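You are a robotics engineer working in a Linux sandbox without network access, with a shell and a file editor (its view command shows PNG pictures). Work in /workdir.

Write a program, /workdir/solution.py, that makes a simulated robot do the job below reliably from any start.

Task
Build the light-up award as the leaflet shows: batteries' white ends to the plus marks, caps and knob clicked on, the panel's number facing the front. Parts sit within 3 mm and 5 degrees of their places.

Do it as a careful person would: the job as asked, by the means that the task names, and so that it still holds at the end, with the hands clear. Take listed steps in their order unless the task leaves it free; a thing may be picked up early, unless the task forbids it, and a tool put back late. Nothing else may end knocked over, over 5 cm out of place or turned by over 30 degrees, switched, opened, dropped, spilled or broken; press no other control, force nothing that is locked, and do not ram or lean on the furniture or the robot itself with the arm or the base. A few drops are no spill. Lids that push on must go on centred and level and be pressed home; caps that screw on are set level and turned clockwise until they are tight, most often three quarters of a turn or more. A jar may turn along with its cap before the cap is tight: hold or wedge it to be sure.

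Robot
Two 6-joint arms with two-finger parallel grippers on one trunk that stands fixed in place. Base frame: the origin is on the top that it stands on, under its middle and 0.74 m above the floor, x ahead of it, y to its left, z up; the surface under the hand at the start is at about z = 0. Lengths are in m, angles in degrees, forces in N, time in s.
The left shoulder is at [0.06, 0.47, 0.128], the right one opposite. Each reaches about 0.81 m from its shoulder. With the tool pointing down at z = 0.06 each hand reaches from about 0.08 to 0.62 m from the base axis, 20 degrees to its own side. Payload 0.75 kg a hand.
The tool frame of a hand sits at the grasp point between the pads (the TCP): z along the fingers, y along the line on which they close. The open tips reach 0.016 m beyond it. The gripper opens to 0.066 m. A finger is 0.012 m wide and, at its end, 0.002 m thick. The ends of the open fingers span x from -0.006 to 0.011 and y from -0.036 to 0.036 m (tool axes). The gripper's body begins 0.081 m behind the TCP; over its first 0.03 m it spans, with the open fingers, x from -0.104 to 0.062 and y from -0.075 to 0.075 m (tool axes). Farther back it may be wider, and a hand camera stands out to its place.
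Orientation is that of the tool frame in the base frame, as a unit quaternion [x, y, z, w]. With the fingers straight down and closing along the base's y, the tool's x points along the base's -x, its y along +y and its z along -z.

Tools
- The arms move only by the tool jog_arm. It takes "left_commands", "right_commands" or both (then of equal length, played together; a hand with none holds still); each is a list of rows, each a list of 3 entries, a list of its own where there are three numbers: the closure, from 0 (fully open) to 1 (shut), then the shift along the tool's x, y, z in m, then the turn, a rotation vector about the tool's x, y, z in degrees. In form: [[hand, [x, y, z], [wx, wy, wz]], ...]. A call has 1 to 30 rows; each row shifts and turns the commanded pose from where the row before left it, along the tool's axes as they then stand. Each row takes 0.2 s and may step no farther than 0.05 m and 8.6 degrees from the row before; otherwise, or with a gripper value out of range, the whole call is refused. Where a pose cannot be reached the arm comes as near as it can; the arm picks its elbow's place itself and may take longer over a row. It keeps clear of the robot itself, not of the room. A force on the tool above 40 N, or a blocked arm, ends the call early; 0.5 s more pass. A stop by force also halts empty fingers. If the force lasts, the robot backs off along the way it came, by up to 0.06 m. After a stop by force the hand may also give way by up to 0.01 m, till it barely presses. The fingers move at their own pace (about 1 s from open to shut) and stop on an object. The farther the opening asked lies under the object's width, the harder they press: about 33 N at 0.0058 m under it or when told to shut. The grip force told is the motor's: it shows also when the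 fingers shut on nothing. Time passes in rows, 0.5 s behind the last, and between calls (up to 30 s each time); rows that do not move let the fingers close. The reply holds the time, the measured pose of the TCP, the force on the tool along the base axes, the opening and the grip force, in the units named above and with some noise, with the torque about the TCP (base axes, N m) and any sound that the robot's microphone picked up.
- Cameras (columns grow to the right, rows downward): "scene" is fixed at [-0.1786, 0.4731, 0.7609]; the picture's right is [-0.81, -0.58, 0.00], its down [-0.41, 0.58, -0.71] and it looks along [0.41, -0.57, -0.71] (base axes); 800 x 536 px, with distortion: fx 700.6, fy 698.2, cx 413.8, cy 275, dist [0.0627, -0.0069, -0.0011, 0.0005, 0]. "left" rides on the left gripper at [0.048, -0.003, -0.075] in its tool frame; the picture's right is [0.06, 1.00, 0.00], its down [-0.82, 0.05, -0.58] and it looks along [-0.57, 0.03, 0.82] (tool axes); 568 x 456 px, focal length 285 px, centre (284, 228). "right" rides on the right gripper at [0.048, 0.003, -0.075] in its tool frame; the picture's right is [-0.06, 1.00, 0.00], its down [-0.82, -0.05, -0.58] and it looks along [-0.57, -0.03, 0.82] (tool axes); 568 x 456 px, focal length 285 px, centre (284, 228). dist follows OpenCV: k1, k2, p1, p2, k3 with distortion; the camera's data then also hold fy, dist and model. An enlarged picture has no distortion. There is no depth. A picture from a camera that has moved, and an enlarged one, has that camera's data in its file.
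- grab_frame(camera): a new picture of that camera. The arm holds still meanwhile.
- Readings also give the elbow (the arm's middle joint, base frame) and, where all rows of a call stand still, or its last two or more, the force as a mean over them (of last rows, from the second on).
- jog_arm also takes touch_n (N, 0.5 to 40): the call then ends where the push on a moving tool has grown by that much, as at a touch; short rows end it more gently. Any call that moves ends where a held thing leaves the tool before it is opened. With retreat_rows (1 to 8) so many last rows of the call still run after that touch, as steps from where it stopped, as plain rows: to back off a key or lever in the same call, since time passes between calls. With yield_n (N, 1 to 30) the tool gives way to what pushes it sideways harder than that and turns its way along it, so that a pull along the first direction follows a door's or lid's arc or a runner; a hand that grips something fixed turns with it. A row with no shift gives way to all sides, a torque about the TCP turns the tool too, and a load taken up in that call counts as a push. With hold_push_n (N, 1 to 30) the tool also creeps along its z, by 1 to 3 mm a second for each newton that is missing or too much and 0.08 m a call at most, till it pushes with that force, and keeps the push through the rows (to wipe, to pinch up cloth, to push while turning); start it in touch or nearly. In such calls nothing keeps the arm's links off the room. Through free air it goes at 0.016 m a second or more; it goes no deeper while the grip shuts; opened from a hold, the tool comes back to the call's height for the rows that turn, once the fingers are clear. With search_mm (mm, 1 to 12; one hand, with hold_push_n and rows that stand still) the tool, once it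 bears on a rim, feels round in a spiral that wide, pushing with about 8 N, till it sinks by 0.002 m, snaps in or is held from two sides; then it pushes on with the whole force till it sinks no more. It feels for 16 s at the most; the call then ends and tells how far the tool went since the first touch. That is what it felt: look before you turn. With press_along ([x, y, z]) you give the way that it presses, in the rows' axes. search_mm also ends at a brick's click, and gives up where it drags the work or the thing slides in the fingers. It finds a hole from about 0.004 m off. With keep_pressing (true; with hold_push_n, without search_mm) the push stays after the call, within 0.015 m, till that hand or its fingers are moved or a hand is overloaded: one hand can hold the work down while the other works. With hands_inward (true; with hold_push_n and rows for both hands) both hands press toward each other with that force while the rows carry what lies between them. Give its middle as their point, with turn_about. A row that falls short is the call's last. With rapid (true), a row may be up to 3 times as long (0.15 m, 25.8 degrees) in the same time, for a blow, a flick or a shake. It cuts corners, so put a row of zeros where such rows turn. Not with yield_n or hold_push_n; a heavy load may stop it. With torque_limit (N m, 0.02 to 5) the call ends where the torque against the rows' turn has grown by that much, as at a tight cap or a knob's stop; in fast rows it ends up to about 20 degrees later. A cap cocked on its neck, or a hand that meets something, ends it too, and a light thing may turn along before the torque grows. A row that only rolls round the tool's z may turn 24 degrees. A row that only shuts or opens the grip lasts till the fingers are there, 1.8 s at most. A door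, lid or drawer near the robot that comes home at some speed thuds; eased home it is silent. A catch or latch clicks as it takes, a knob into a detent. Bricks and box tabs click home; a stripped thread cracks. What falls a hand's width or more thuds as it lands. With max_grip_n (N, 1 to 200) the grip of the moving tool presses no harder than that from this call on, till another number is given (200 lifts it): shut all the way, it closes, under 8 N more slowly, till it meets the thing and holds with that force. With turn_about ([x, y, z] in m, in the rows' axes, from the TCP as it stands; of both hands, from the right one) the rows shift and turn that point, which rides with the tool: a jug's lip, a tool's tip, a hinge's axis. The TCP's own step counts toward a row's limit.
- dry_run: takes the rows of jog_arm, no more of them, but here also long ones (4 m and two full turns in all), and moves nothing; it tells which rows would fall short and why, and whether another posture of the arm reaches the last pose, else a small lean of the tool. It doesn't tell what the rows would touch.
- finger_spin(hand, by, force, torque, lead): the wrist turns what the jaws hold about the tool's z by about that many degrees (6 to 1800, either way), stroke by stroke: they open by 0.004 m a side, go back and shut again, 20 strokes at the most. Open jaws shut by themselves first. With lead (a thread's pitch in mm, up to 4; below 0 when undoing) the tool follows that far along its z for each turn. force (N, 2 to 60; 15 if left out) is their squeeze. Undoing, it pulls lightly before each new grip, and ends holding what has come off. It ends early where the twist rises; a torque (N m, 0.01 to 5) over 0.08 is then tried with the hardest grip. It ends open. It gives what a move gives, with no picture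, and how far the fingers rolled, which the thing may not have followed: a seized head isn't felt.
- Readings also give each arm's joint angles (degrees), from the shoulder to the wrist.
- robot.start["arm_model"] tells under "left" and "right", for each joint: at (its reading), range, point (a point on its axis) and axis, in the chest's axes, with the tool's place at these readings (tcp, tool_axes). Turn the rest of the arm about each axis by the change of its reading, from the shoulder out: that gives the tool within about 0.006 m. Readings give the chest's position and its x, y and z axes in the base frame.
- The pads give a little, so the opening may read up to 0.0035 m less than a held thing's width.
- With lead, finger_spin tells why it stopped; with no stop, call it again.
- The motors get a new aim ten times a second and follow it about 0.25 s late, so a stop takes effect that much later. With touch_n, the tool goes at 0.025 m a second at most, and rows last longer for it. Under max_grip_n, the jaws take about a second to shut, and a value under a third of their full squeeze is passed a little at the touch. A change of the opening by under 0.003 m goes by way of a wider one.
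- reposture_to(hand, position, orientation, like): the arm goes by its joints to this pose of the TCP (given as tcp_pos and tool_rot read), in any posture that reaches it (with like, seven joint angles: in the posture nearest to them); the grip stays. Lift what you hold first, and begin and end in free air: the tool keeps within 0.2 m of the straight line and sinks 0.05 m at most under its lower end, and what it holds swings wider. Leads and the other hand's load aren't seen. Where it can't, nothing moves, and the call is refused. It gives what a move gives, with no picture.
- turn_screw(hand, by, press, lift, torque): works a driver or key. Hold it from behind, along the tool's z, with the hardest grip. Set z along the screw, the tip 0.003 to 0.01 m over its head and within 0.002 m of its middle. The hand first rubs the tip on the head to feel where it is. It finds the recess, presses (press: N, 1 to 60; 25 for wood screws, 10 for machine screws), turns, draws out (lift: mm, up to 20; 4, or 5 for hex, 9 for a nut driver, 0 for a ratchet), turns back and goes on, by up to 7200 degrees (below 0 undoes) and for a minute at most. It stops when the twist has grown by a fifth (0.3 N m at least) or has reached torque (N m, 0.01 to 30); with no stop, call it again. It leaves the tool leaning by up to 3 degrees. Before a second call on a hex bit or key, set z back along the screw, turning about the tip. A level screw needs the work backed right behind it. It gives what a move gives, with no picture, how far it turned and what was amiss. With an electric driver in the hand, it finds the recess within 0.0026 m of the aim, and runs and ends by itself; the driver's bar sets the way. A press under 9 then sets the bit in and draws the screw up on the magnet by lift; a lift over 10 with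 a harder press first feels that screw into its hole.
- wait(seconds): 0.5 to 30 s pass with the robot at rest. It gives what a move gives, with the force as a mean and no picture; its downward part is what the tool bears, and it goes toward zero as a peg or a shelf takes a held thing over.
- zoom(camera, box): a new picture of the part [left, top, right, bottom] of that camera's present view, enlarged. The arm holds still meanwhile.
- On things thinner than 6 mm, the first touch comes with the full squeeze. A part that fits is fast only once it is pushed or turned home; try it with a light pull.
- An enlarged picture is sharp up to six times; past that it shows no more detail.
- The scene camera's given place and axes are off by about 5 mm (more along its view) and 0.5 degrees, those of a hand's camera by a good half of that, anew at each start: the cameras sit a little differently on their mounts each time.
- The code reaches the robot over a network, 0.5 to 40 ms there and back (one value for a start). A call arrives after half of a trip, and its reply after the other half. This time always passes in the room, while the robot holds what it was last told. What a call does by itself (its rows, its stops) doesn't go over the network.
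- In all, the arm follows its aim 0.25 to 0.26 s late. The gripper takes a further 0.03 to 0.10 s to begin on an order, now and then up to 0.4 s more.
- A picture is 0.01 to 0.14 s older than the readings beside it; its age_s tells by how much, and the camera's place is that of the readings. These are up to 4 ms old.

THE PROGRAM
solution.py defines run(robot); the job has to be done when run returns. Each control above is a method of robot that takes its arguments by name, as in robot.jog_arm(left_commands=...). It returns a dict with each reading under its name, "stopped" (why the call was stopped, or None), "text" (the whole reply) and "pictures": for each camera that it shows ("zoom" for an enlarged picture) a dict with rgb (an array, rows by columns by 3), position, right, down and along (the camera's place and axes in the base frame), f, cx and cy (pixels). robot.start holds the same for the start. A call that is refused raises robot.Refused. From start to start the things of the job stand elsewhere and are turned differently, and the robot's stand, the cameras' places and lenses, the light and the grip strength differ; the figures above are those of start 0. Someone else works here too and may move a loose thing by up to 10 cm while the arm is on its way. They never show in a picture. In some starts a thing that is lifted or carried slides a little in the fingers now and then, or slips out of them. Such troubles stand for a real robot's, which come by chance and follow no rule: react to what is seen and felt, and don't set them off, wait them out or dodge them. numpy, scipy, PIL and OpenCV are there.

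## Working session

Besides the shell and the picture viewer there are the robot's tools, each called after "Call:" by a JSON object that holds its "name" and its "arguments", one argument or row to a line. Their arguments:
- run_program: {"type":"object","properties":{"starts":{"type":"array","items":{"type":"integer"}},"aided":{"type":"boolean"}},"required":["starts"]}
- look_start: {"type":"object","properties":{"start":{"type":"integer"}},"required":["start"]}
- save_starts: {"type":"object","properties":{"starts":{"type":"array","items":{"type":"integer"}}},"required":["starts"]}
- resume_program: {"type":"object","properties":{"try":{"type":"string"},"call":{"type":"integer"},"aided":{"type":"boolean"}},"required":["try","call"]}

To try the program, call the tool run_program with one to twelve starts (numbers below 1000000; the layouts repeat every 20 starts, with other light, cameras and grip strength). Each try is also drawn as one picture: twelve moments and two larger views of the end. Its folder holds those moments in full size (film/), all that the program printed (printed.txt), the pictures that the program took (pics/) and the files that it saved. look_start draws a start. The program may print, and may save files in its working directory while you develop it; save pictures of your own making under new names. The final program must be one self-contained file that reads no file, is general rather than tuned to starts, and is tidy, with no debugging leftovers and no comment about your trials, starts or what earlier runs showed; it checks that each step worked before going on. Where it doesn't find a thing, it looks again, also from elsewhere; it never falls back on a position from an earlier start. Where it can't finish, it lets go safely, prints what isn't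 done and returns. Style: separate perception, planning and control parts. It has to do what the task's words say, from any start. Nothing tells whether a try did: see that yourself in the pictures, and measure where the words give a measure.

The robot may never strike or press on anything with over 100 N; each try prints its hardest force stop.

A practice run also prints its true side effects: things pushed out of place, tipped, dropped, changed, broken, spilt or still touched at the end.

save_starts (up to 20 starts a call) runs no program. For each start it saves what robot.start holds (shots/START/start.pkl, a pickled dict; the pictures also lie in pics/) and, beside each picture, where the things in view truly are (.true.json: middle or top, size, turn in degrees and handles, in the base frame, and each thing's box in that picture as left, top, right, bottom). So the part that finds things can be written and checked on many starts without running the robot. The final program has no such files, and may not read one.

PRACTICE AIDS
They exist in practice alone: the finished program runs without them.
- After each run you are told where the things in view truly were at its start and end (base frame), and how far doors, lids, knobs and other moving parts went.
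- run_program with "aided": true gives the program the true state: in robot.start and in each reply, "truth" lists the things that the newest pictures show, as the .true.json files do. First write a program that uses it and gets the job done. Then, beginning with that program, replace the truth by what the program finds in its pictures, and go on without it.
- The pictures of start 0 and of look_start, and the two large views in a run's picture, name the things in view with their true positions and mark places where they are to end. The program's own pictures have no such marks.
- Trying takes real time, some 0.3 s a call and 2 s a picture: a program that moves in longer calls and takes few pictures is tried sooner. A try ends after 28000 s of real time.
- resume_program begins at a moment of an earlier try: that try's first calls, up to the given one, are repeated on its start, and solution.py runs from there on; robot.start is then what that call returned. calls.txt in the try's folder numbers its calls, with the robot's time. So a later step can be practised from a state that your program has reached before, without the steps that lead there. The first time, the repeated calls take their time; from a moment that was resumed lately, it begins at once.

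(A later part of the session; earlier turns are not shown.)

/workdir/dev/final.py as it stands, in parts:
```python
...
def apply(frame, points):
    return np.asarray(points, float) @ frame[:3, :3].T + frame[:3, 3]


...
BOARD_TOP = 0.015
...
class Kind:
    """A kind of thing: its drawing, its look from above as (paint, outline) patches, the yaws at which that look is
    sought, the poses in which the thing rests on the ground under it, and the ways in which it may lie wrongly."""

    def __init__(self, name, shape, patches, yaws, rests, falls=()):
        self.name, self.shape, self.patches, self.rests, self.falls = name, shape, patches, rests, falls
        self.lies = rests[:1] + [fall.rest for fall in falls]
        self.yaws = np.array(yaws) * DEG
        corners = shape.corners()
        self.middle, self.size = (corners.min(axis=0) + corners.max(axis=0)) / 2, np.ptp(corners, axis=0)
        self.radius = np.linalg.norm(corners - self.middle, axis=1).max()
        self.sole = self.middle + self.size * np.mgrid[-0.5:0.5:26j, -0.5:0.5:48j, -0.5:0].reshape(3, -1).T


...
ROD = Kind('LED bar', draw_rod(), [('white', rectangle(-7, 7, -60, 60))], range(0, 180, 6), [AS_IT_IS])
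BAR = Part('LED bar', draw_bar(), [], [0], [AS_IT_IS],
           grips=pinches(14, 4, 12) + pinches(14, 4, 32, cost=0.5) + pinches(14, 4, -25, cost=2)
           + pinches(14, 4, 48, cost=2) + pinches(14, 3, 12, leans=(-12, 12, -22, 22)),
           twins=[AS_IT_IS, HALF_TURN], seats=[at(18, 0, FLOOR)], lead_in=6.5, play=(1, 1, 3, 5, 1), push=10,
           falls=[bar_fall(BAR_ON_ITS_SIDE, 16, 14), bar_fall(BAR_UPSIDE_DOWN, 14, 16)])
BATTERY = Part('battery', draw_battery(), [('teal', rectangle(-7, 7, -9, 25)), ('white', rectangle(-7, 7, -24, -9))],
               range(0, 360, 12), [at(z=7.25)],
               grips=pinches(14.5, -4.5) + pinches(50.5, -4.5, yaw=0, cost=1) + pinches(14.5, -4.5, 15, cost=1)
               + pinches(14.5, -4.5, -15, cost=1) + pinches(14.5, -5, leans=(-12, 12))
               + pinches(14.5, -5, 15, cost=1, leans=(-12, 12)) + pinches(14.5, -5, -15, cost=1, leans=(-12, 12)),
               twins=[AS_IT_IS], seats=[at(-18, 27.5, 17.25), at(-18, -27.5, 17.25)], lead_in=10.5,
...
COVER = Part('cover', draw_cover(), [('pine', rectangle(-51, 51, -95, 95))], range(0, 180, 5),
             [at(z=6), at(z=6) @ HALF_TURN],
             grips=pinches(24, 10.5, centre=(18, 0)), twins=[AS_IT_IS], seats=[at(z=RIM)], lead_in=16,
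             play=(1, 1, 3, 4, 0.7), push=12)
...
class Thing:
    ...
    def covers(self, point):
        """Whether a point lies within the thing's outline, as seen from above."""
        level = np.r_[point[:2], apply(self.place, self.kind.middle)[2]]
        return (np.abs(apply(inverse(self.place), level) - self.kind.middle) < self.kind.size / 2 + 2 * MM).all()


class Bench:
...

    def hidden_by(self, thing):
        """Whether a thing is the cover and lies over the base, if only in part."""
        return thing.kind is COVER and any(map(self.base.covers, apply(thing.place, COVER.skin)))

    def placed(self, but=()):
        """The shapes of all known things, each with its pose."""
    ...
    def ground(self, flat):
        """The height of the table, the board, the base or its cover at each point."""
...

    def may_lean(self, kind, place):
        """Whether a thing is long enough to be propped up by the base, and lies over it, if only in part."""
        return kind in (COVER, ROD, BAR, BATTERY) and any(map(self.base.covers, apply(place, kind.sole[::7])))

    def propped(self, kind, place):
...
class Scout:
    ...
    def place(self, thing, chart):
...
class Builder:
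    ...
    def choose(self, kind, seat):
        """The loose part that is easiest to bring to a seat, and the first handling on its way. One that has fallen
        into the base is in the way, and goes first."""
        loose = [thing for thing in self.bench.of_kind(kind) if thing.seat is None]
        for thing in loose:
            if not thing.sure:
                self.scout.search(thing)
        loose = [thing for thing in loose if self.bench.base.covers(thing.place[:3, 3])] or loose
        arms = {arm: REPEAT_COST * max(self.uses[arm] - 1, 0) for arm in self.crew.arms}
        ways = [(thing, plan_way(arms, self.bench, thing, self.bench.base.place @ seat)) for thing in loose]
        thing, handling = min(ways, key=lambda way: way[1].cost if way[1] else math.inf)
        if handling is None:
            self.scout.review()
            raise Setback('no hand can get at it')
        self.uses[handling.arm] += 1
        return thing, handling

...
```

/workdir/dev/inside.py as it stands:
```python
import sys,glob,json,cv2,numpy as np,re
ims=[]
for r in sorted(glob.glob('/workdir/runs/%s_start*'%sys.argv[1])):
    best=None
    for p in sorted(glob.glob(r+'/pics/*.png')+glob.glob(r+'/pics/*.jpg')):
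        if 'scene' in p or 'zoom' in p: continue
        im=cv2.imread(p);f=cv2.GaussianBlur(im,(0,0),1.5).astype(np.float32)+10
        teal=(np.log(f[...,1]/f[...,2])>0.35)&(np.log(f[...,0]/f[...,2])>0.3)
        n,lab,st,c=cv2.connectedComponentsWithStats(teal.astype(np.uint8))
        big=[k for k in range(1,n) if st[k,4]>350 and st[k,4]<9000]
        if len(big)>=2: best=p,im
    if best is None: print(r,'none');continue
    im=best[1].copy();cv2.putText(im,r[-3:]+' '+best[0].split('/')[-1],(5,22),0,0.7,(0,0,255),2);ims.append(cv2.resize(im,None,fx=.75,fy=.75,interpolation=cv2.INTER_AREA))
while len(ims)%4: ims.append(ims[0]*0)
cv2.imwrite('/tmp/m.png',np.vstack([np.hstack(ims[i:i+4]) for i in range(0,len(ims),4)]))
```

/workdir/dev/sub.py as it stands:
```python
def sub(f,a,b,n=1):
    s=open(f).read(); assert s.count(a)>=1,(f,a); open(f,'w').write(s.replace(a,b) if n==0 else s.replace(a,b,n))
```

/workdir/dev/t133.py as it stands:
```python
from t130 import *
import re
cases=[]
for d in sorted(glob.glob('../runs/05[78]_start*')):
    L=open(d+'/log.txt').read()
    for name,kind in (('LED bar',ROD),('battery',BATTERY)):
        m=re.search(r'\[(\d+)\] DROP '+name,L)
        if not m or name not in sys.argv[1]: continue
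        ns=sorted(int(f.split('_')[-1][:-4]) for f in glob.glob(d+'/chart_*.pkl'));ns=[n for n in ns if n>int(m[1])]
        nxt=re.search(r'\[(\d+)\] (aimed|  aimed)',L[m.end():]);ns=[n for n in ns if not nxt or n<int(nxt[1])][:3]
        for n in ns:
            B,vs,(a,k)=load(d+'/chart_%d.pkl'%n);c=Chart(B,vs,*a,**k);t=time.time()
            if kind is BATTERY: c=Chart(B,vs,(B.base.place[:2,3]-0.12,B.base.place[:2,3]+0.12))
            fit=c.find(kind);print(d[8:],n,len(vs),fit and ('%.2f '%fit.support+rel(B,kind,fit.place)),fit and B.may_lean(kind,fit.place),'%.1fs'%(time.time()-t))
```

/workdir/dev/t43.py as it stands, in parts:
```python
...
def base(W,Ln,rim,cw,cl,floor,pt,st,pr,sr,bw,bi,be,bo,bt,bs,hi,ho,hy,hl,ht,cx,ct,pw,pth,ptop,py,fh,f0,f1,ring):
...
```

```bash
cd /workdir/dev; grep -h "CHECK" -B2 ../runs/059_start440/log.txt ../runs/060_start440/log.txt | cut -c1-120; python - <<'E'
from sub import sub
sub('s12_kinds.py','''    def hidden_by(self, thing):
        """Whether a thing is the cover and lies over the base, if only in part."""
        return thing.kind is COVER and any(map(self.base.covers, apply(thing.place, COVER.skin)))

''','')
sub('s12_kinds.py','''    def may_lean(self, kind, place):
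        """Whether a thing is long enough to be propped up by the base, and lies over it, if only in part."""
        return kind in (COVER, ROD, BAR, BATTERY) and any(map(self.base.covers, apply(place, kind.sole[::7])))
''','''    def over_base(self, kind, place):
        """Whether a thing lies over the base, if only in part."""
        return (self.ground(apply(place, kind.sole)[:, :2]) > BOARD_TOP).any()

    def hidden_by(self, thing):
        """Whether a thing is the cover and hides some of the base."""
        return thing.kind is COVER and self.over_base(COVER, thing.place)

    def may_lean(self, kind, place):
        """Whether a thing lies over the base and is long enough to be propped up by it."""
        return kind in (COVER, ROD, BAR, BATTERY) and self.over_base(kind, place)
''')
sub('s60_job.py','if self.bench.base.covers(thing.place[:3, 3])] or loose','if self.bench.over_base(kind, thing.place)] or loose')
sub('s12_kinds.py','''        self.sole = self.middle''','''        self.sole = self.middle''')
sub('s12_kinds.py','''    sought, the poses in which the thing rests on the ground under it, and the ways in which it may lie wrongly."""''','''    sought, the poses in which the thing rests on the ground under it, and the ways in which it may lie wrongly.
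    Its sole is a grid of points on the underside of the box around it."""''')
E
./mk.sh final; python lint.py; awk 'length>120' final.py; python t133.py "LED bar" | grep -v False | head -5; diff <(cat old7/s[0-9][0-9]_*.py) final.py
```

```text
[278]   fit#34 bar sup 0.81 n 233 d [ 0.2  0.5 -0.2  0.4 -0.2 -0.1] sd [0.43 0.16 0.31]
[278]   fit#35 bar sup 0.81 n 233 d [ 0.2  0.5 -6.6  0.3 -0.2 -0.1] sd [0.43 0.16 0.31]
[278] CHECK LED bar [ 0.18  0.49 -0.19  0.37 -0.19 -0.09]
--
[148]   fit#9 bar sup 0.94 n 234 d [ 0.7 -0.8 -0.1 -0.3 -0.7 -0.1] sd [0.42 0.17 0.31]
[148]   fit#10 bar sup 0.94 n 234 d [ 0.8 -0.8 -6.5 -0.2 -0.7 -0.1] sd [0.42 0.17 0.31]
[148] CHECK LED bar [ 0.64 -0.8  -0.09 -0.25 -0.7  -0.05]
2536 dev/final.py
unused def run 2529
057_start440 106 4 0.79 [17.1  0.2 17.4] up [-39.8  -0.9] yaw -1 True 1.1s
057_start442 114 4 0.90 [20.7 -1.7 16.6] up [-24.2   2.1] yaw 1 True 0.6s
057_start443 112 4 0.86 [17.   0.8 12.7] up [ 1.3 -0. ] yaw -0 True 0.6s
057_start444 111 4 None None 0.6s
057_start444 151 16 0.58 [30.9  4.3 14.3] up [-14.1   7.3] yaw 171 True 1.9s
17c17
< from scipy.optimize import least_squares
---
> from scipy.optimize import least_squares, linprog
569c569,570
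<     sought, the poses in which the thing rests on the ground under it, and the ways in which it may lie wrongly."""
---
>     sought, the poses in which the thing rests on the ground under it, and the ways in which it may lie wrongly.
>     Its sole is a grid of points on the underside of the box around it."""
577a579
>         self.sole = self.middle + self.size * np.mgrid[-0.5:0.5:26j, -0.5:0.5:48j, -0.5:0].reshape(3, -1).T
725c727
<         """The height of the table, the board or the base at each point."""
---
>         """The height of the table, the board, the base or its cover at each point."""
730,731c732,760
<         on_base = (np.abs(x) < 51) & (np.abs(y) < 95)
<         return BOARD_TOP * on_board + (RIM + 8 if self.covered else 2 * FLOOR) * MM * on_base
---
>         on_base, on_ridge = (np.abs(x) < 51) & (np.abs(y) < 95), (np.abs(x - 18) < 12) & (np.abs(y) < 60)
>         return BOARD_TOP * on_board + (RIM + 8 + 14 * on_ridge if self.covered else 2 * FLOOR) * MM * on_base
> 
>     def over_base(self, kind, place):
>         """Whether a thing lies over the base, if only in part."""
>         return (self.ground(apply(place, kind.sole)[:, :2]) > BOARD_TOP).any()
> 
>     def hidden_by(self, thing):
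>         """Whether a thing is the cover and hides some of the base."""
>         return thing.kind is COVER and self.over_base(COVER, thing.place)
> 
>     def may_lean(self, kind, place):
>         """Whether a thing lies over the base and is long enough to be propped up by it."""
>         return kind in (COVER, ROD, BAR, BATTERY) and self.over_base(kind, place)
> 
>     def propped(self, kind, place):
>         """A level pose, lifted and tipped as little as the base and the board under it allow; only the cover rolls."""
>         points = apply(inverse(self.base.place) @ place, kind.sole)
>         lifts = -BOARD_TOP - points[:, 2]
>         built_in = [(thing.kind.shape, thing.seat) for thing in self.parts if thing.seat is not None]
>         for shape, seat in [(BOARD_SHAPE, AS_IT_IS), (BASE, AS_IT_IS)] + built_in:
>             for solid in shape.solids:
>                 heights = apply(seat, solid.corners)[:, 2]
>                 over = solid.gap(apply(inverse(seat), points * [1, 1, 0] + heights.mean() * Z_AXIS)) < 0
>                 lifts[over] = np.maximum(lifts[over], heights.max() - points[over, 2])
>         levers = np.c_[np.ones(len(points)), (kind.sole - kind.middle)[:, :2] * [kind is COVER, 1]]
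>         lift, *slopes = linprog([1, 0, 0], -levers, -lifts, bounds=[(None, None)] + [(-0.6, 0.6)] * 2).x
>         tipped = turn_onto(Z_AXIS, [-slopes[0] * (kind is COVER), -slopes[1], 1])
>         return place @ pose(kind.middle + lift * Z_AXIS, tipped) @ pose(-kind.middle)
734,735c763,764
<         """A roughly measured pose, set level on the ground; the cover may lean on a rail and is left as it is."""
<         if kind is COVER:
---
>         """A roughly measured pose, set level on the ground; what may lean on a rail or the base is left as it is."""
>         if kind is COVER or self.may_lean(kind, place):
995c1024
< TABLE_AREA = (np.array([0.02, -0.72]), np.array([0.78, 0.72]))
---
> TABLE_AREA = (np.array([-0.12, -0.72]), np.array([0.78, 0.72]))
1073c1102
<         self.views, self.screens, self.least_merit = views, bench.screens(), least_merit
---
>         self.bench, self.views, self.screens, self.least_merit = bench, views, bench.screens(), least_merit
1129,1131c1158,1161
<         doubts = [0.02, 0.02, 0.004], np.array([2, 2, 10]) * DEG
<         fits = [match_lying(view, kind, guesses, 0.008 + 0.1 * kind.radius, doubts, self.screens)
<                 for view in self.best_views(kind, guesses[0], 2)]
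---
>         fits = self.match(kind, guesses)
>         if self.bench.may_lean(kind, spot):
>             fits += self.match(kind, [self.bench.propped(kind, guess) for guess in guesses])
>             fits = self.triangulate(kind, [fit.place for fit in fits], self.best_views(kind, guesses[0], 4))
1134a1165,1177
>     def match(self, kind, guesses):
>         doubts = [0.02, 0.02, 0.004], np.array([2, 2, 10]) * DEG
>         return [match_lying(view, kind, guesses, 0.008 + 0.1 * kind.radius, doubts, self.screens)
>                 for view in self.best_views(kind, guesses[0], 2)]
> 
>     def triangulate(self, kind, places, views):
>         """Fits in several views at once, for a thing of unknown height and tilt; the bar may lie rolled as well."""
>         rolls = [pose(kind.middle, rot_y(roll * DEG)) @ pose(-kind.middle) for roll in (0, -30, 30)]
>         starts = [place @ roll for place in places for roll in (rolls if kind is ROD else rolls[:1])]
>         views = [view.coarser(places[0][:3, 3], 1.5 * MM) for view in views]
>         trust = looseness(10 * MM, 10 * DEG)
>         return [fit_shape(views, kind.shape, start, start, trust, self.screens, (8, 6, 4, 3, 2, 2)) for start in starts]
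> 
1418a1462,1467
> def rear_pose(arm):
>     """A high pose from which a hand's camera sees the strip between its arm's foot and the mast."""
>     target = np.array([-0.02, np.sign(arm.shoulder[1]) * 0.22, 0])
>     return looking_at(arm, target, np.array([-0.09, 0, -0.37]), 0.0, 0.38)
> 
> 
1451a1501,1509
> def sits_in(kind, seat, place):
>     """Whether a part at a place is down in a seat, within what the seat's play and the camera's error explain."""
>     if place is None:
>         return False
>     miss = min((difference(seat @ twin, place, kind.middle) for twin in kind.twins), key=lambda miss: abs(miss[5]))
>     height = (apply(place, kind.skin)[:, 2] - apply(seat, kind.skin)[:, 2]).max()
>     return np.linalg.norm(miss[:2]) < 4.5 * MM and height < 4 * MM and np.linalg.norm(miss[3:] / [7, 7, 10]) < 1 * DEG
> 
> 
1518c1576,1577
<     """The first handling on a part's easiest way to a seat, or None."""
---
>     """The first handling on a part's easiest way to a seat, or None. A cover that lies askew on the base hides its
>     seat, and has to be put aside first."""
1527c1586,1587
<     direct = between(thing.place, seat, 20.0)
---
>     in_the_way = bench.hidden_by(thing) and not sits_in(kind, seat, thing.place)
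>     direct = None if in_the_way else between(thing.place, seat, 20.0)
1575a1636
>         self.discords = []                      # between the pictures' data and the readings
1618,1619c1679
<         self.reading = self.arm.refined(self.reading, camera_pose(picture) @ inverse(self.given_mount),
<                                         looseness(0.01 * MM, 0.005 * DEG))
---
>         self.reading = self.arm.refined(self.reading, self.tool_under(picture), looseness(0.01 * MM, 0.005 * DEG))
1621a1682,1690
>     def tool_under(self, picture):
>         """The tool's pose by a picture's data. They are fresher and finer than the readings, but off them by steady
>         amounts along the base's axes and along the camera's, which are worked out from all pictures so far."""
>         camera = camera_pose(picture)
>         axes = np.c_[np.eye(6), np.kron(np.eye(2), camera[:3, :3])]
>         self.discords.append((axes, difference(camera, self.arm.tool(self.reading) @ self.given_mount)))
>         steady = axes @ np.linalg.lstsq(*map(np.concatenate, zip(*self.discords)), rcond=1e-6)[0]
>         return pose(camera[:3, 3] + steady[:3], turn(steady[3:]) @ camera[:3, :3]) @ inverse(self.given_mount)
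> 
1957a2027
>             poses = survey_poses(hand.arm) + [rear_pose(hand.arm)]
1959c2029
<             views += self.crew.tour(hand, [shifted(tool, aside) for tool in survey_poses(hand.arm)])
---
>             views += self.crew.tour(hand, [shifted(tool, aside) for tool in poses])
2089c2159
<     def find_part(self, view, kind, seat):
---
>     def find_part(self, view, kind, seat, least_support):
2095c2165
<         return upright(kind, inverse(self.base) @ fit.place) if fit.support > 0.55 else None
---
>         return upright(kind, inverse(self.base) @ fit.place) if fit.support > least_support else None
2099c2169,2170
<         return self.find_part(self.hand.look() if self.kind is COVER else self.sight_base(), self.kind, self.aimed)
---
>         view = self.hand.look() if self.kind is COVER else self.sight_base()
>         return self.find_part(view, self.kind, self.aimed, 0.66)
2191,2199d2261
< def sits_in(kind, seat, place):
<     """Whether a part at a place is down in a seat, within what the seat's play and the camera's error explain."""
<     if place is None:
<         return False
<     miss = min((difference(seat @ twin, place, kind.middle) for twin in kind.twins), key=lambda miss: abs(miss[5]))
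<     height = (apply(place, kind.skin)[:, 2] - apply(seat, kind.skin)[:, 2]).max()
<     return np.linalg.norm(miss[:2]) < 4.5 * MM and abs(miss[5]) < 10 * DEG and height < 4 * MM
< 
< 
2230c2292,2293
<         """The loose part that is easiest to bring to a seat, and the first handling on its way."""
---
>         """The loose part that is easiest to bring to a seat, and the first handling on its way. One that has fallen
>         into the base is in the way, and goes first."""
2234a2298
>         loose = [thing for thing in loose if self.bench.over_base(kind, thing.place)] or loose
2245c2309,2310
<         """Brings a loose part one handling nearer to a seat."""
---
>         """Brings a loose part one handling nearer to a seat. One that has dropped right into it is only checked,
>         except for the bar, which can lie rolled in its brackets."""
2251c2316,2317
<         if kind is COVER and handling.final and not sits_in(kind, handling.goal, thing.place):
---
>         hidden = self.bench.hidden_by(thing)
>         if kind is COVER and handling.final and not hidden:
2255c2321
<         if handling.final and sits_in(kind, handling.goal, thing.place):
---
>         if handling.final and kind is not BAR and (hidden or sits_in(kind, handling.goal, thing.place)):
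2271c2337
<                 if gauge.find_part(view, thing.kind, thing.seat) is None:
---
>                 if gauge.find_part(view, thing.kind, thing.seat, 0.55) is None:
2344c2410
<         hand.open_to(hand.width + 3.1 * MM)
---
>         hand.open_to(hand.width + 3.4 * MM)
```

Call:
{"name": "run_program", "arguments": {
  "starts": [500,501,502,503,504,505,506,507,508,509,510,511]
}}

```text
start 500: the program ran to its end; ended at 792 s after 469 calls; force stops 0; side effects: none; picture: runs/061_start500/film.png
truly, at the start (base frame, m): led bar middle [0.349, -0.019, 0.023], turned -111.0 degrees; slotted cover middle [0.308, -0.314, 0.033], turned 93.0 degrees; engraved panel middle [0.392, 0.25, 0.082], turned -90.0 degrees; teal battery middle [0.351, 0.218, 0.022], turned -109.0 degrees; teal battery middle [0.253, 0.266, 0.022], turned 111.0 degrees; dome cap middle [0.199, -0.165, 0.022], turned 152.0 degrees; dome cap middle [0.192, -0.24, 0.022], turned -90.0 degrees; dimmer knob middle [0.206, -0.292, 0.023], turned -56.0 degrees; light base middle [0.257, 0.0, 0.038], turned -90.0 degrees; light kit board middle [0.277, 0.0, 0.019], turned -90.0 degrees; light-up award leaflet middle [0.569, -0.022, 0.133], turned -92.0 degrees
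truly, at the end (base frame, m): led bar middle [0.276, 0.0, 0.029], turned -90.0 degrees; slotted cover middle [0.258, 0.002, 0.054], turned -90.0 degrees; engraved panel middle [0.276, 0.001, 0.104], turned -90.0 degrees; teal battery middle [0.239, 0.029, 0.032], turned -90.0 degrees; dome cap middle [0.275, 0.082, 0.058], turned 3.0 degrees; dome cap middle [0.275, -0.08, 0.058], turned -38.0 degrees; dimmer knob middle [0.229, -0.08, 0.06], turned -40.0 degrees
The award is built.

start 501: the program ran to its end; ended at 707 s after 451 calls; force stops 0; side effects: none; picture: runs/061_start501/film.png
truly, at the start (base frame, m): led bar middle [0.284, 0.208, 0.023], turned -129.0 degrees; slotted cover middle [0.433, -0.433, 0.032], turned -142.0 degrees; engraved panel middle [0.492, 0.15, 0.082], turned -90.0 degrees; teal battery middle [0.185, 0.113, 0.007], turned -52.0 degrees; teal battery middle [0.18, -0.191, 0.007], turned 64.0 degrees; dome cap middle [0.278, -0.276, 0.022], turned 111.0 degrees; dome cap middle [0.292, -0.34, 0.022], turned -90.0 degrees; dimmer knob middle [0.292, -0.41, 0.023], turned -90.0 degrees; light base middle [0.357, -0.1, 0.038], turned -90.0 degrees; light kit board middle [0.377, -0.1, 0.019], turned -90.0 degrees; light-up award leaflet middle [0.664, -0.113, 0.133], turned -90.0 degrees
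truly, at the end (base frame, m): led bar middle [0.376, -0.101, 0.029], turned 90.0 degrees; slotted cover middle [0.358, -0.101, 0.054], turned -90.0 degrees; engraved panel middle [0.376, -0.102, 0.104], turned -90.0 degrees; teal battery middle [0.34, -0.073, 0.032], turned -90.0 degrees; dome cap middle [0.376, -0.02, 0.058], turned -20.0 degrees; dome cap middle [0.375, -0.182, 0.058], turned -44.0 degrees; dimmer knob middle [0.329, -0.182, 0.06], turned -61.0 degrees
The award is built.

start 502: the program ran to its end; ended at 791 s after 451 calls; force stops 0; side effects: none; picture: runs/061_start502/film.png
truly, at the start (base frame, m): led bar middle [0.298, 0.159, 0.023], turned -42.0 degrees; slotted cover middle [0.329, -0.319, 0.033], turned -147.0 degrees; engraved panel middle [0.392, 0.25, 0.082], turned -90.0 degrees; teal battery middle [0.405, 0.126, 0.022], turned 28.0 degrees; teal battery middle [0.145, -0.113, 0.022], turned 164.0 degrees; dome cap middle [0.192, -0.18, 0.022], turned -90.0 degrees; dome cap middle [0.191, -0.256, 0.022], turned 91.0 degrees; dimmer knob middle [0.192, -0.31, 0.023], turned -90.0 degrees; light base middle [0.257, 0.0, 0.038], turned -90.0 degrees; light kit board middle [0.277, 0.0, 0.019], turned -90.0 degrees; light-up award leaflet middle [0.558, 0.019, 0.133], turned -91.0 degrees
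truly, at the end (base frame, m): led bar middle [0.274, -0.001, 0.029], turned -90.0 degrees; slotted cover middle [0.257, 0.0, 0.054], turned -90.0 degrees; engraved panel middle [0.275, 0.001, 0.104], turned -90.0 degrees; teal battery middle [0.239, -0.028, 0.032], turned -89.0 degrees; teal battery middle [0.238, 0.027, 0.032], turned -90.0 degrees; dome cap middle [0.274, 0.08, 0.058], turned -174.0 degrees; dome cap middle [0.275, -0.082, 0.058], turned 138.0 degrees; dimmer knob middle [0.229, -0.082, 0.06], turned -78.0 degrees
The award is built.

start 503: the program ran to its end; ended at 805 s after 459 calls; force stops 0; side effects: none; picture: runs/061_start503/film.png
truly, at the start (base frame, m): led bar middle [0.365, 0.065, 0.023], turned 83.0 degrees; slotted cover middle [0.338, -0.319, 0.033], turned 30.0 degrees; engraved panel middle [0.392, 0.25, 0.082], turned -90.0 degrees; teal battery middle [0.134, -0.048, 0.022], turned -6.0 degrees; teal battery middle [0.175, 0.259, 0.022], turned 68.0 degrees; dome cap middle [0.174, -0.09, 0.022], turned 68.0 degrees; dome cap middle [0.192, -0.24, 0.022], turned -90.0 degrees; dimmer knob middle [0.192, -0.31, 0.023], turned -90.0 degrees; light base middle [0.257, 0.0, 0.038], turned -90.0 degrees; light kit board middle [0.277, 0.0, 0.019], turned -90.0 degrees; light-up award leaflet middle [0.558, 0.0, 0.133], turned -90.0 degrees
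truly, at the end (base frame, m): led bar middle [0.275, 0.001, 0.029], turned 90.0 degrees; slotted cover middle [0.258, 0.001, 0.054], turned -90.0 degrees; engraved panel middle [0.276, 0.0, 0.104], turned -90.0 degrees; dome cap middle [0.275, 0.081, 0.058], turned -20.0 degrees; dome cap middle [0.275, -0.081, 0.058], turned -44.0 degrees; dimmer knob middle [0.229, -0.081, 0.06], turned 45.0 degrees
While fitting the battery, it is no longer where it was seen.
The award is built.

start 504: the program ran to its end; ended at 775 s after 461 calls; force stops 0; side effects: none; picture: runs/061_start504/film.png
truly, at the start (base frame, m): led bar middle [0.346, -0.079, 0.023], turned 82.0 degrees; slotted cover middle [0.352, -0.323, 0.033], turned 73.0 degrees; engraved panel middle [0.392, 0.25, 0.082], turned -90.0 degrees; teal battery middle [0.473, 0.279, 0.007], turned -70.0 degrees; teal battery middle [0.365, 0.091, 0.022], turned 161.0 degrees; dome cap middle [0.191, -0.141, 0.022], turned -69.0 degrees; dome cap middle [0.201, -0.228, 0.022], turned 51.0 degrees; dimmer knob middle [0.192, -0.31, 0.023], turned -90.0 degrees; light base middle [0.257, 0.0, 0.038], turned -90.0 degrees; light kit board middle [0.277, 0.0, 0.019], turned -90.0 degrees; light-up award leaflet middle [0.563, -0.048, 0.133], turned -92.0 degrees
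truly, at the end (base frame, m): led bar middle [0.275, 0.001, 0.029], turned 90.0 degrees; slotted cover middle [0.258, 0.002, 0.054], turned -90.0 degrees; engraved panel middle [0.275, 0.002, 0.104], turned -90.0 degrees; teal battery middle [0.239, 0.028, 0.032], turned -90.0 degrees; dome cap middle [0.275, 0.082, 0.058], turned 126.0 degrees; dome cap middle [0.275, -0.08, 0.058], turned 107.0 degrees; dimmer knob middle [0.229, -0.08, 0.06], turned -75.0 degrees
The award is built.

start 505: the program ran to its end; ended at 828 s after 476 calls; force stops 0; side effects: none; picture: runs/061_start505/film.png
truly, at the start (base frame, m): led bar middle [0.188, 0.309, 0.023], turned 6.0 degrees; slotted cover middle [0.368, -0.271, 0.034], turned 57.0 degrees; engraved panel middle [0.392, 0.25, 0.082], turned -90.0 degrees; teal battery middle [0.212, -0.131, 0.022], turned 162.0 degrees; teal battery middle [0.182, 0.112, 0.022], turned 98.0 degrees; dome cap middle [0.192, -0.18, 0.022], turned -90.0 degrees; dome cap middle [0.204, -0.226, 0.022], turned -99.0 degrees; dimmer knob middle [0.208, -0.263, 0.023], turned 81.0 degrees; light base middle [0.257, 0.0, 0.038], turned -90.0 degrees; light kit board middle [0.277, 0.0, 0.019], turned -90.0 degrees; light-up award leaflet middle [0.572, 0.0, 0.133], turned -90.0 degrees
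truly, at the end (base frame, m): led bar middle [0.275, 0.0, 0.029], turned 90.0 degrees; slotted cover middle [0.258, 0.002, 0.054], turned -90.0 degrees; engraved panel middle [0.276, 0.001, 0.104], turned -90.0 degrees; teal battery middle [0.239, 0.028, 0.032], turned -90.0 degrees; teal battery middle [0.239, -0.027, 0.032], turned -90.0 degrees; dome cap middle [0.275, 0.082, 0.058], turned 69.0 degrees; dome cap middle [0.275, -0.08, 0.058], turned -73.0 degrees; dimmer knob middle [0.229, -0.08, 0.06], turned -165.0 degrees
While fitting the cap, it is no longer where it was seen.
While fitting the cap, it does not lie quite as it was seen.
The award is built.

start 506: the program ran to its end; ended at 883 s after 522 calls; force stops 0; side effects: none; picture: runs/061_start506/film.png
truly, at the start (base frame, m): led bar middle [0.574, 0.209, 0.007], turned 77.0 degrees; slotted cover middle [0.432, -0.386, 0.034], turned 139.0 degrees; engraved panel middle [0.492, 0.15, 0.082], turned -90.0 degrees; teal battery middle [0.263, -0.087, 0.022], turned 162.0 degrees; teal battery middle [0.397, 0.174, 0.022], turned -139.0 degrees; dome cap middle [0.277, -0.164, 0.022], turned 89.0 degrees; dome cap middle [0.292, -0.34, 0.022], turned -90.0 degrees; dimmer knob middle [0.292, -0.41, 0.023], turned -90.0 degrees; light base middle [0.357, -0.1, 0.038], turned -90.0 degrees; light kit board middle [0.377, -0.1, 0.019], turned -90.0 degrees; light-up award leaflet middle [0.661, -0.088, 0.133], turned -92.0 degrees
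truly, at the end (base frame, m): led bar middle [0.376, -0.099, 0.029], turned 90.0 degrees; slotted cover middle [0.358, -0.1, 0.054], turned -90.0 degrees; engraved panel middle [0.376, -0.101, 0.104], turned -90.0 degrees; teal battery middle [0.339, -0.072, 0.032], turned -90.0 degrees; dome cap middle [0.375, -0.019, 0.058], turned -16.0 degrees; dome cap middle [0.375, -0.181, 0.058], turned 167.0 degrees; dimmer knob middle [0.329, -0.181, 0.06], turned -61.0 degrees
The award is built.

start 507: the program ran to its end; ended at 773 s after 445 calls; force stops 0; side effects: none; picture: runs/061_start507/film.png
truly, at the start (base frame, m): led bar middle [0.343, 0.172, 0.023], turned -96.0 degrees; slotted cover middle [0.31, -0.226, 0.034], turned 89.0 degrees; engraved panel middle [0.392, 0.25, 0.082], turned -90.0 degrees; teal battery middle [0.227, 0.291, 0.022], turned 49.0 degrees; teal battery middle [0.426, 0.131, 0.022], turned -132.0 degrees; dome cap middle [0.193, -0.207, 0.022], turned 104.0 degrees; dome cap middle [0.192, -0.24, 0.022], turned -90.0 degrees; dimmer knob middle [0.192, -0.31, 0.023], turned -90.0 degrees; light base middle [0.257, 0.0, 0.038], turned -90.0 degrees; light kit board middle [0.277, 0.0, 0.019], turned -90.0 degrees; light-up award leaflet middle [0.577, 0.018, 0.133], turned -92.0 degrees
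truly, at the end (base frame, m): led bar middle [0.275, -0.001, 0.029], turned 90.0 degrees; slotted cover middle [0.257, 0.0, 0.054], turned -90.0 degrees; engraved panel middle [0.275, 0.0, 0.104], turned -90.0 degrees; teal battery middle [0.239, 0.027, 0.032], turned -90.0 degrees; teal battery middle [0.239, -0.028, 0.032], turned -90.0 degrees; dome cap middle [0.275, 0.081, 0.058], turned -52.0 degrees; dome cap middle [0.275, -0.081, 0.058], turned -39.0 degrees; dimmer knob middle [0.229, -0.081, 0.06], turned -79.0 degrees
The award is built.

start 508: the program ran to its end; ended at 904 s after 525 calls; force stops 0; side effects: none; picture: runs/061_start508/film.png
truly, at the start (base frame, m): led bar middle [0.184, 0.238, 0.007], turned 67.0 degrees; slotted cover middle [0.428, -0.315, 0.033], turned -127.0 degrees; engraved panel middle [0.492, 0.25, 0.082], turned -90.0 degrees; teal battery middle [0.535, 0.143, 0.022], turned 11.0 degrees; teal battery middle [0.231, 0.136, 0.022], turned -164.0 degrees; dome cap middle [0.279, -0.098, 0.022], turned -100.0 degrees; dome cap middle [0.292, -0.24, 0.022], turned -90.0 degrees; dimmer knob middle [0.292, -0.31, 0.023], turned -90.0 degrees; light base middle [0.357, 0.0, 0.038], turned -90.0 degrees; light kit board middle [0.377, 0.0, 0.019], turned -90.0 degrees; light-up award leaflet middle [0.675, 0.038, 0.133], turned -91.0 degrees
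truly, at the end (base frame, m): led bar middle [0.376, -0.001, 0.029], turned 90.0 degrees; slotted cover middle [0.359, 0.0, 0.054], turned -90.0 degrees; engraved panel middle [0.377, -0.001, 0.104], turned -90.0 degrees; dome cap middle [0.376, 0.081, 0.058], turned -157.0 degrees; dome cap middle [0.376, -0.081, 0.058], turned 152.0 degrees; dimmer knob middle [0.33, -0.081, 0.06], turned 168.0 degrees
While fitting the LED bar, it does not lie quite as it was seen.
While fitting the LED bar, it does not lie quite as it was seen.
While fitting the LED bar, it does not lie quite as it was seen.
The award is built.

start 509: the program ran to its end; ended at 779 s after 475 calls; force stops 0; side effects: none; picture: runs/061_start509/film.png
truly, at the start (base frame, m): led bar middle [0.427, 0.41, 0.023], turned 48.0 degrees; slotted cover middle [0.451, -0.119, 0.034], turned 94.0 degrees; engraved panel middle [0.492, 0.35, 0.082], turned -90.0 degrees; teal battery middle [0.22, 0.246, 0.022], turned -14.0 degrees; teal battery middle [0.155, 0.274, 0.007], turned -73.0 degrees; dome cap middle [0.285, -0.034, 0.022], turned -119.0 degrees; dome cap middle [0.304, -0.085, 0.022], turned 82.0 degrees; dimmer knob middle [0.304, -0.22, 0.023], turned 149.0 degrees; light base middle [0.357, 0.1, 0.038], turned -90.0 degrees; light kit board middle [0.377, 0.1, 0.019], turned -90.0 degrees
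truly, at the end (base frame, m): led bar middle [0.377, 0.099, 0.029], turned -90.0 degrees; slotted cover middle [0.358, 0.101, 0.054], turned -90.0 degrees; engraved panel middle [0.376, 0.101, 0.104], turned -90.0 degrees; dome cap middle [0.376, 0.181, 0.058], turned 93.0 degrees; dome cap middle [0.376, 0.019, 0.058], turned -170.0 degrees; dimmer knob middle [0.33, 0.019, 0.06], turned 43.0 degrees
The award is built.

start 510: the program ran to its end; ended at 735 s after 467 calls; force stops 0; side effects: none; picture: runs/061_start510/film.png
truly, at the start (base frame, m): led bar middle [0.422, 0.203, 0.023], turned 113.0 degrees; slotted cover middle [0.465, -0.316, 0.034], turned -91.0 degrees; engraved panel middle [0.492, 0.15, 0.082], turned -90.0 degrees; teal battery middle [0.476, 0.029, 0.022], turned 24.0 degrees; teal battery middle [0.254, -0.141, 0.022], turned -68.0 degrees; dome cap middle [0.279, -0.278, 0.022], turned -172.0 degrees; dome cap middle [0.292, -0.34, 0.022], turned -90.0 degrees; dimmer knob middle [0.292, -0.41, 0.023], turned -90.0 degrees; light base middle [0.357, -0.1, 0.038], turned -90.0 degrees; light kit board middle [0.377, -0.1, 0.019], turned -90.0 degrees; light-up award leaflet middle [0.66, -0.091, 0.133], turned -89.0 degrees
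truly, at the end (base frame, m): led bar middle [0.376, -0.101, 0.029], turned 91.0 degrees; slotted cover middle [0.359, -0.101, 0.054], turned -90.0 degrees; engraved panel middle [0.377, -0.102, 0.104], turned -90.0 degrees; teal battery middle [0.34, -0.073, 0.032], turned -90.0 degrees; dome cap middle [0.376, -0.02, 0.058], turned 54.0 degrees; dome cap middle [0.376, -0.182, 0.058], turned -47.0 degrees; dimmer knob middle [0.33, -0.181, 0.06], turned -61.0 degrees
While fitting the battery, the right arm stopped: stopped in row 14 (right hand): the held thing left the tool; the commanded pose is now the measured one.
The award is built.

start 511: the program ran to its end; ended at 756 s after 465 calls; force stops 0; side effects: none; picture: runs/061_start511/film.png
truly, at the start (base frame, m): led bar middle [0.234, 0.174, 0.023], turned -46.0 degrees; slotted cover middle [0.379, -0.443, 0.031], turned 84.0 degrees; engraved panel middle [0.492, 0.15, 0.082], turned -90.0 degrees; teal battery middle [0.517, -0.048, 0.022], turned -40.0 degrees; teal battery middle [0.489, 0.02, 0.022], turned 5.0 degrees; dome cap middle [0.273, -0.202, 0.022], turned -74.0 degrees; dome cap middle [0.284, -0.249, 0.022], turned -62.0 degrees; dimmer knob middle [0.284, -0.365, 0.023], turned 70.0 degrees; light base middle [0.357, -0.1, 0.038], turned -90.0 degrees; light kit board middle [0.377, -0.1, 0.019], turned -90.0 degrees; light-up award leaflet middle [0.667, -0.054, 0.133], turned -87.0 degrees
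truly, at the end (base frame, m): led bar middle [0.376, -0.1, 0.029], turned 90.0 degrees; slotted cover middle [0.358, -0.1, 0.054], turned -90.0 degrees; engraved panel middle [0.376, -0.101, 0.104], turned -90.0 degrees; teal battery middle [0.339, -0.127, 0.032], turned -90.0 degrees; teal battery middle [0.339, -0.072, 0.032], turned -90.0 degrees; dome cap middle [0.376, -0.181, 0.058], turned -74.0 degrees; dome cap middle [0.376, -0.019, 0.058], turned 162.0 degrees; dimmer knob middle [0.33, -0.181, 0.06], turned 83.0 degrees
While fitting the battery, it is no longer where it was seen.
While fitting the cap, it does not lie quite as it was seen.
The award is built.
```

```bash
cd /workdir/dev; cp final.py final_061.py; md5sum final.py ../solution.py ../runs/061_start500/solution.py; python inside.py 061
```

```text
2294357c80967b4ac15eb13812b79c37  final.py
2294357c80967b4ac15eb13812b79c37  ../solution.py
2294357c80967b4ac15eb13812b79c37  ../runs/061_start500/solution.py
```

View /tmp/m.png

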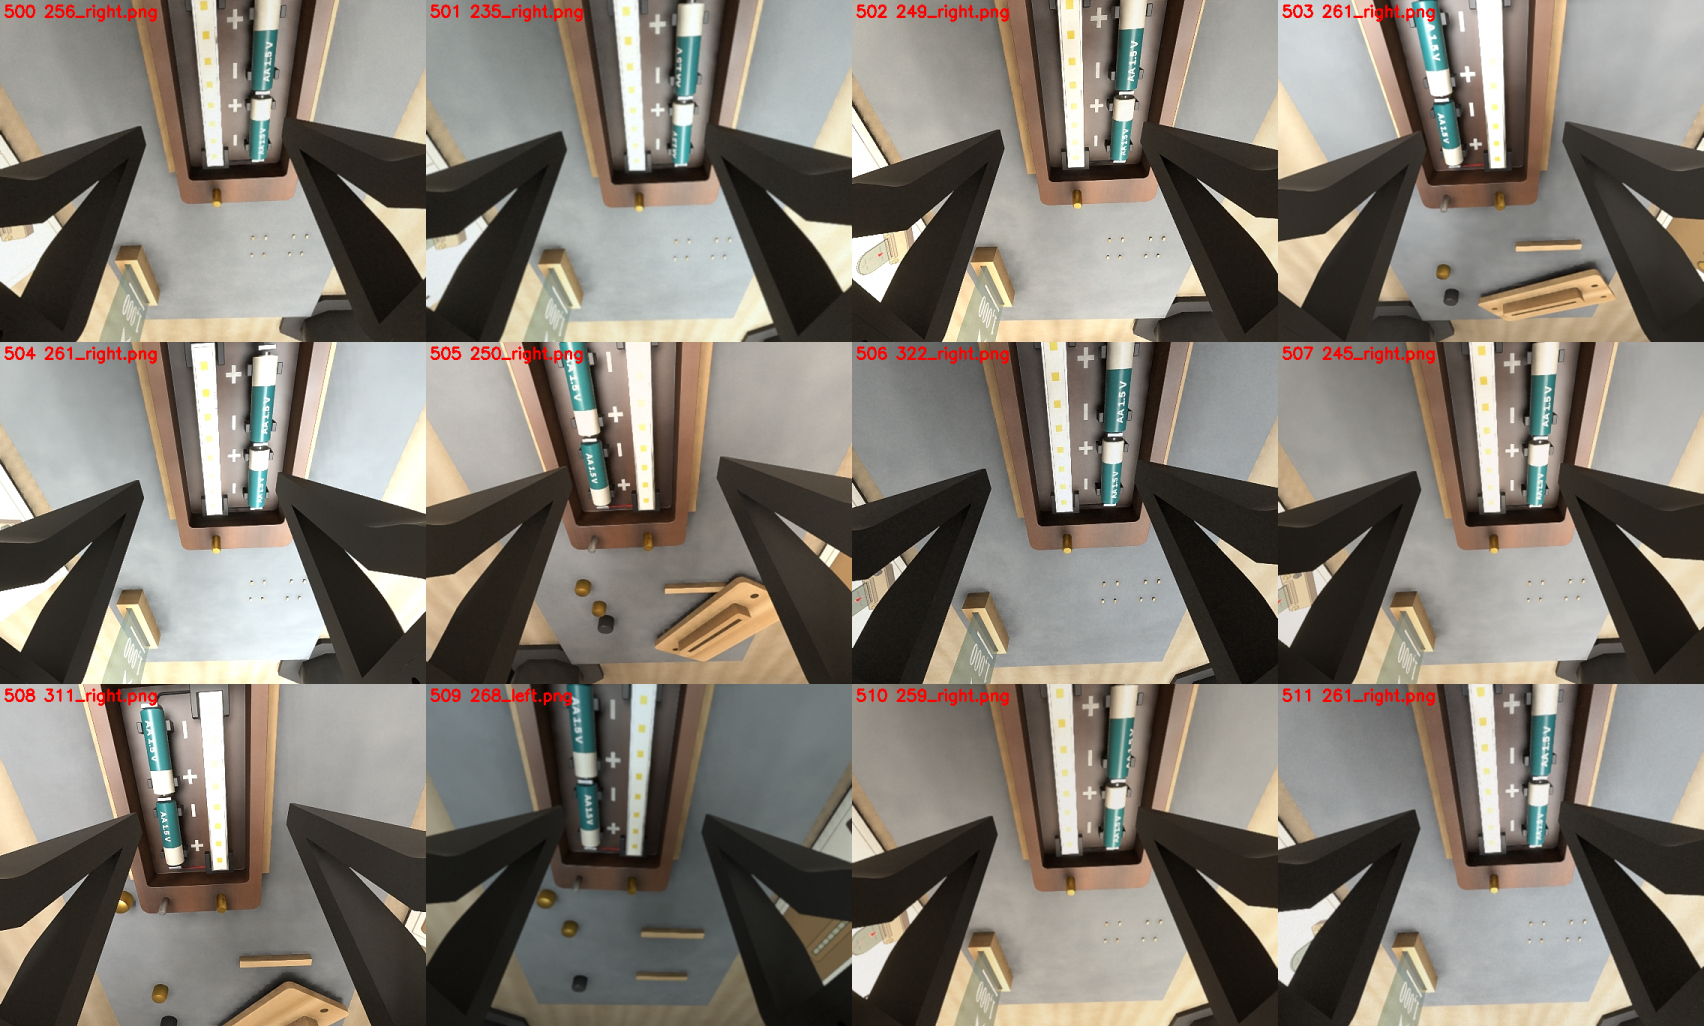

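```bash
cd /workdir/runs/061_start508; sed -n 74,125p calls.txt | cut -c1-90 | grep -n "zoom\|grab" ; ls pics/*.png | sed -n '28,44p' | xargs -n1 basename | tr '\n' ' '; python - <<'E'
import cv2,glob,numpy as np,os
fs=[f for f in sorted(glob.glob('pics/*.png')) if 78<=int(os.path.basename(f)[:3])<=125][:12]
ims=[]
for f in fs:
    im=cv2.resize(cv2.imread(f),(400,320));cv2.putText(im,os.path.basename(f),(4,16),0,0.6,(0,0,255),2);ims.append(im)
while len(ims)%4: ims.append(ims[0]*0)
cv2.imwrite('/tmp/m.png',np.vstack([np.hstack(ims[i:i+4]) for i in range(0,len(ims),4)]))
E
```

```text
1:74 143.7 s grab_frame
4:77 151.7 s grab_frame
6:79 154.1 s grab_frame
8:81 159.1 s grab_frame
10:83 175.4 s zoom
13:86 186.8 s zoom
17:90 198.0 s zoom
20:93 205.2 s zoom
23:96 213.0 s zoom
27:100 224.5 s zoom
51:124 267.9 s grab_frame
086_left.png 091_left.png 093_left.png 097_left.png 099_left.png 102_left.png 105_zoom.png 109_zoom.png 114_zoom.png 117_zoom.png 121_zoom.png 126_zoom.png 153_left.png 155_left.png 159_left.png 161_left.png 164_zoom.png 
```

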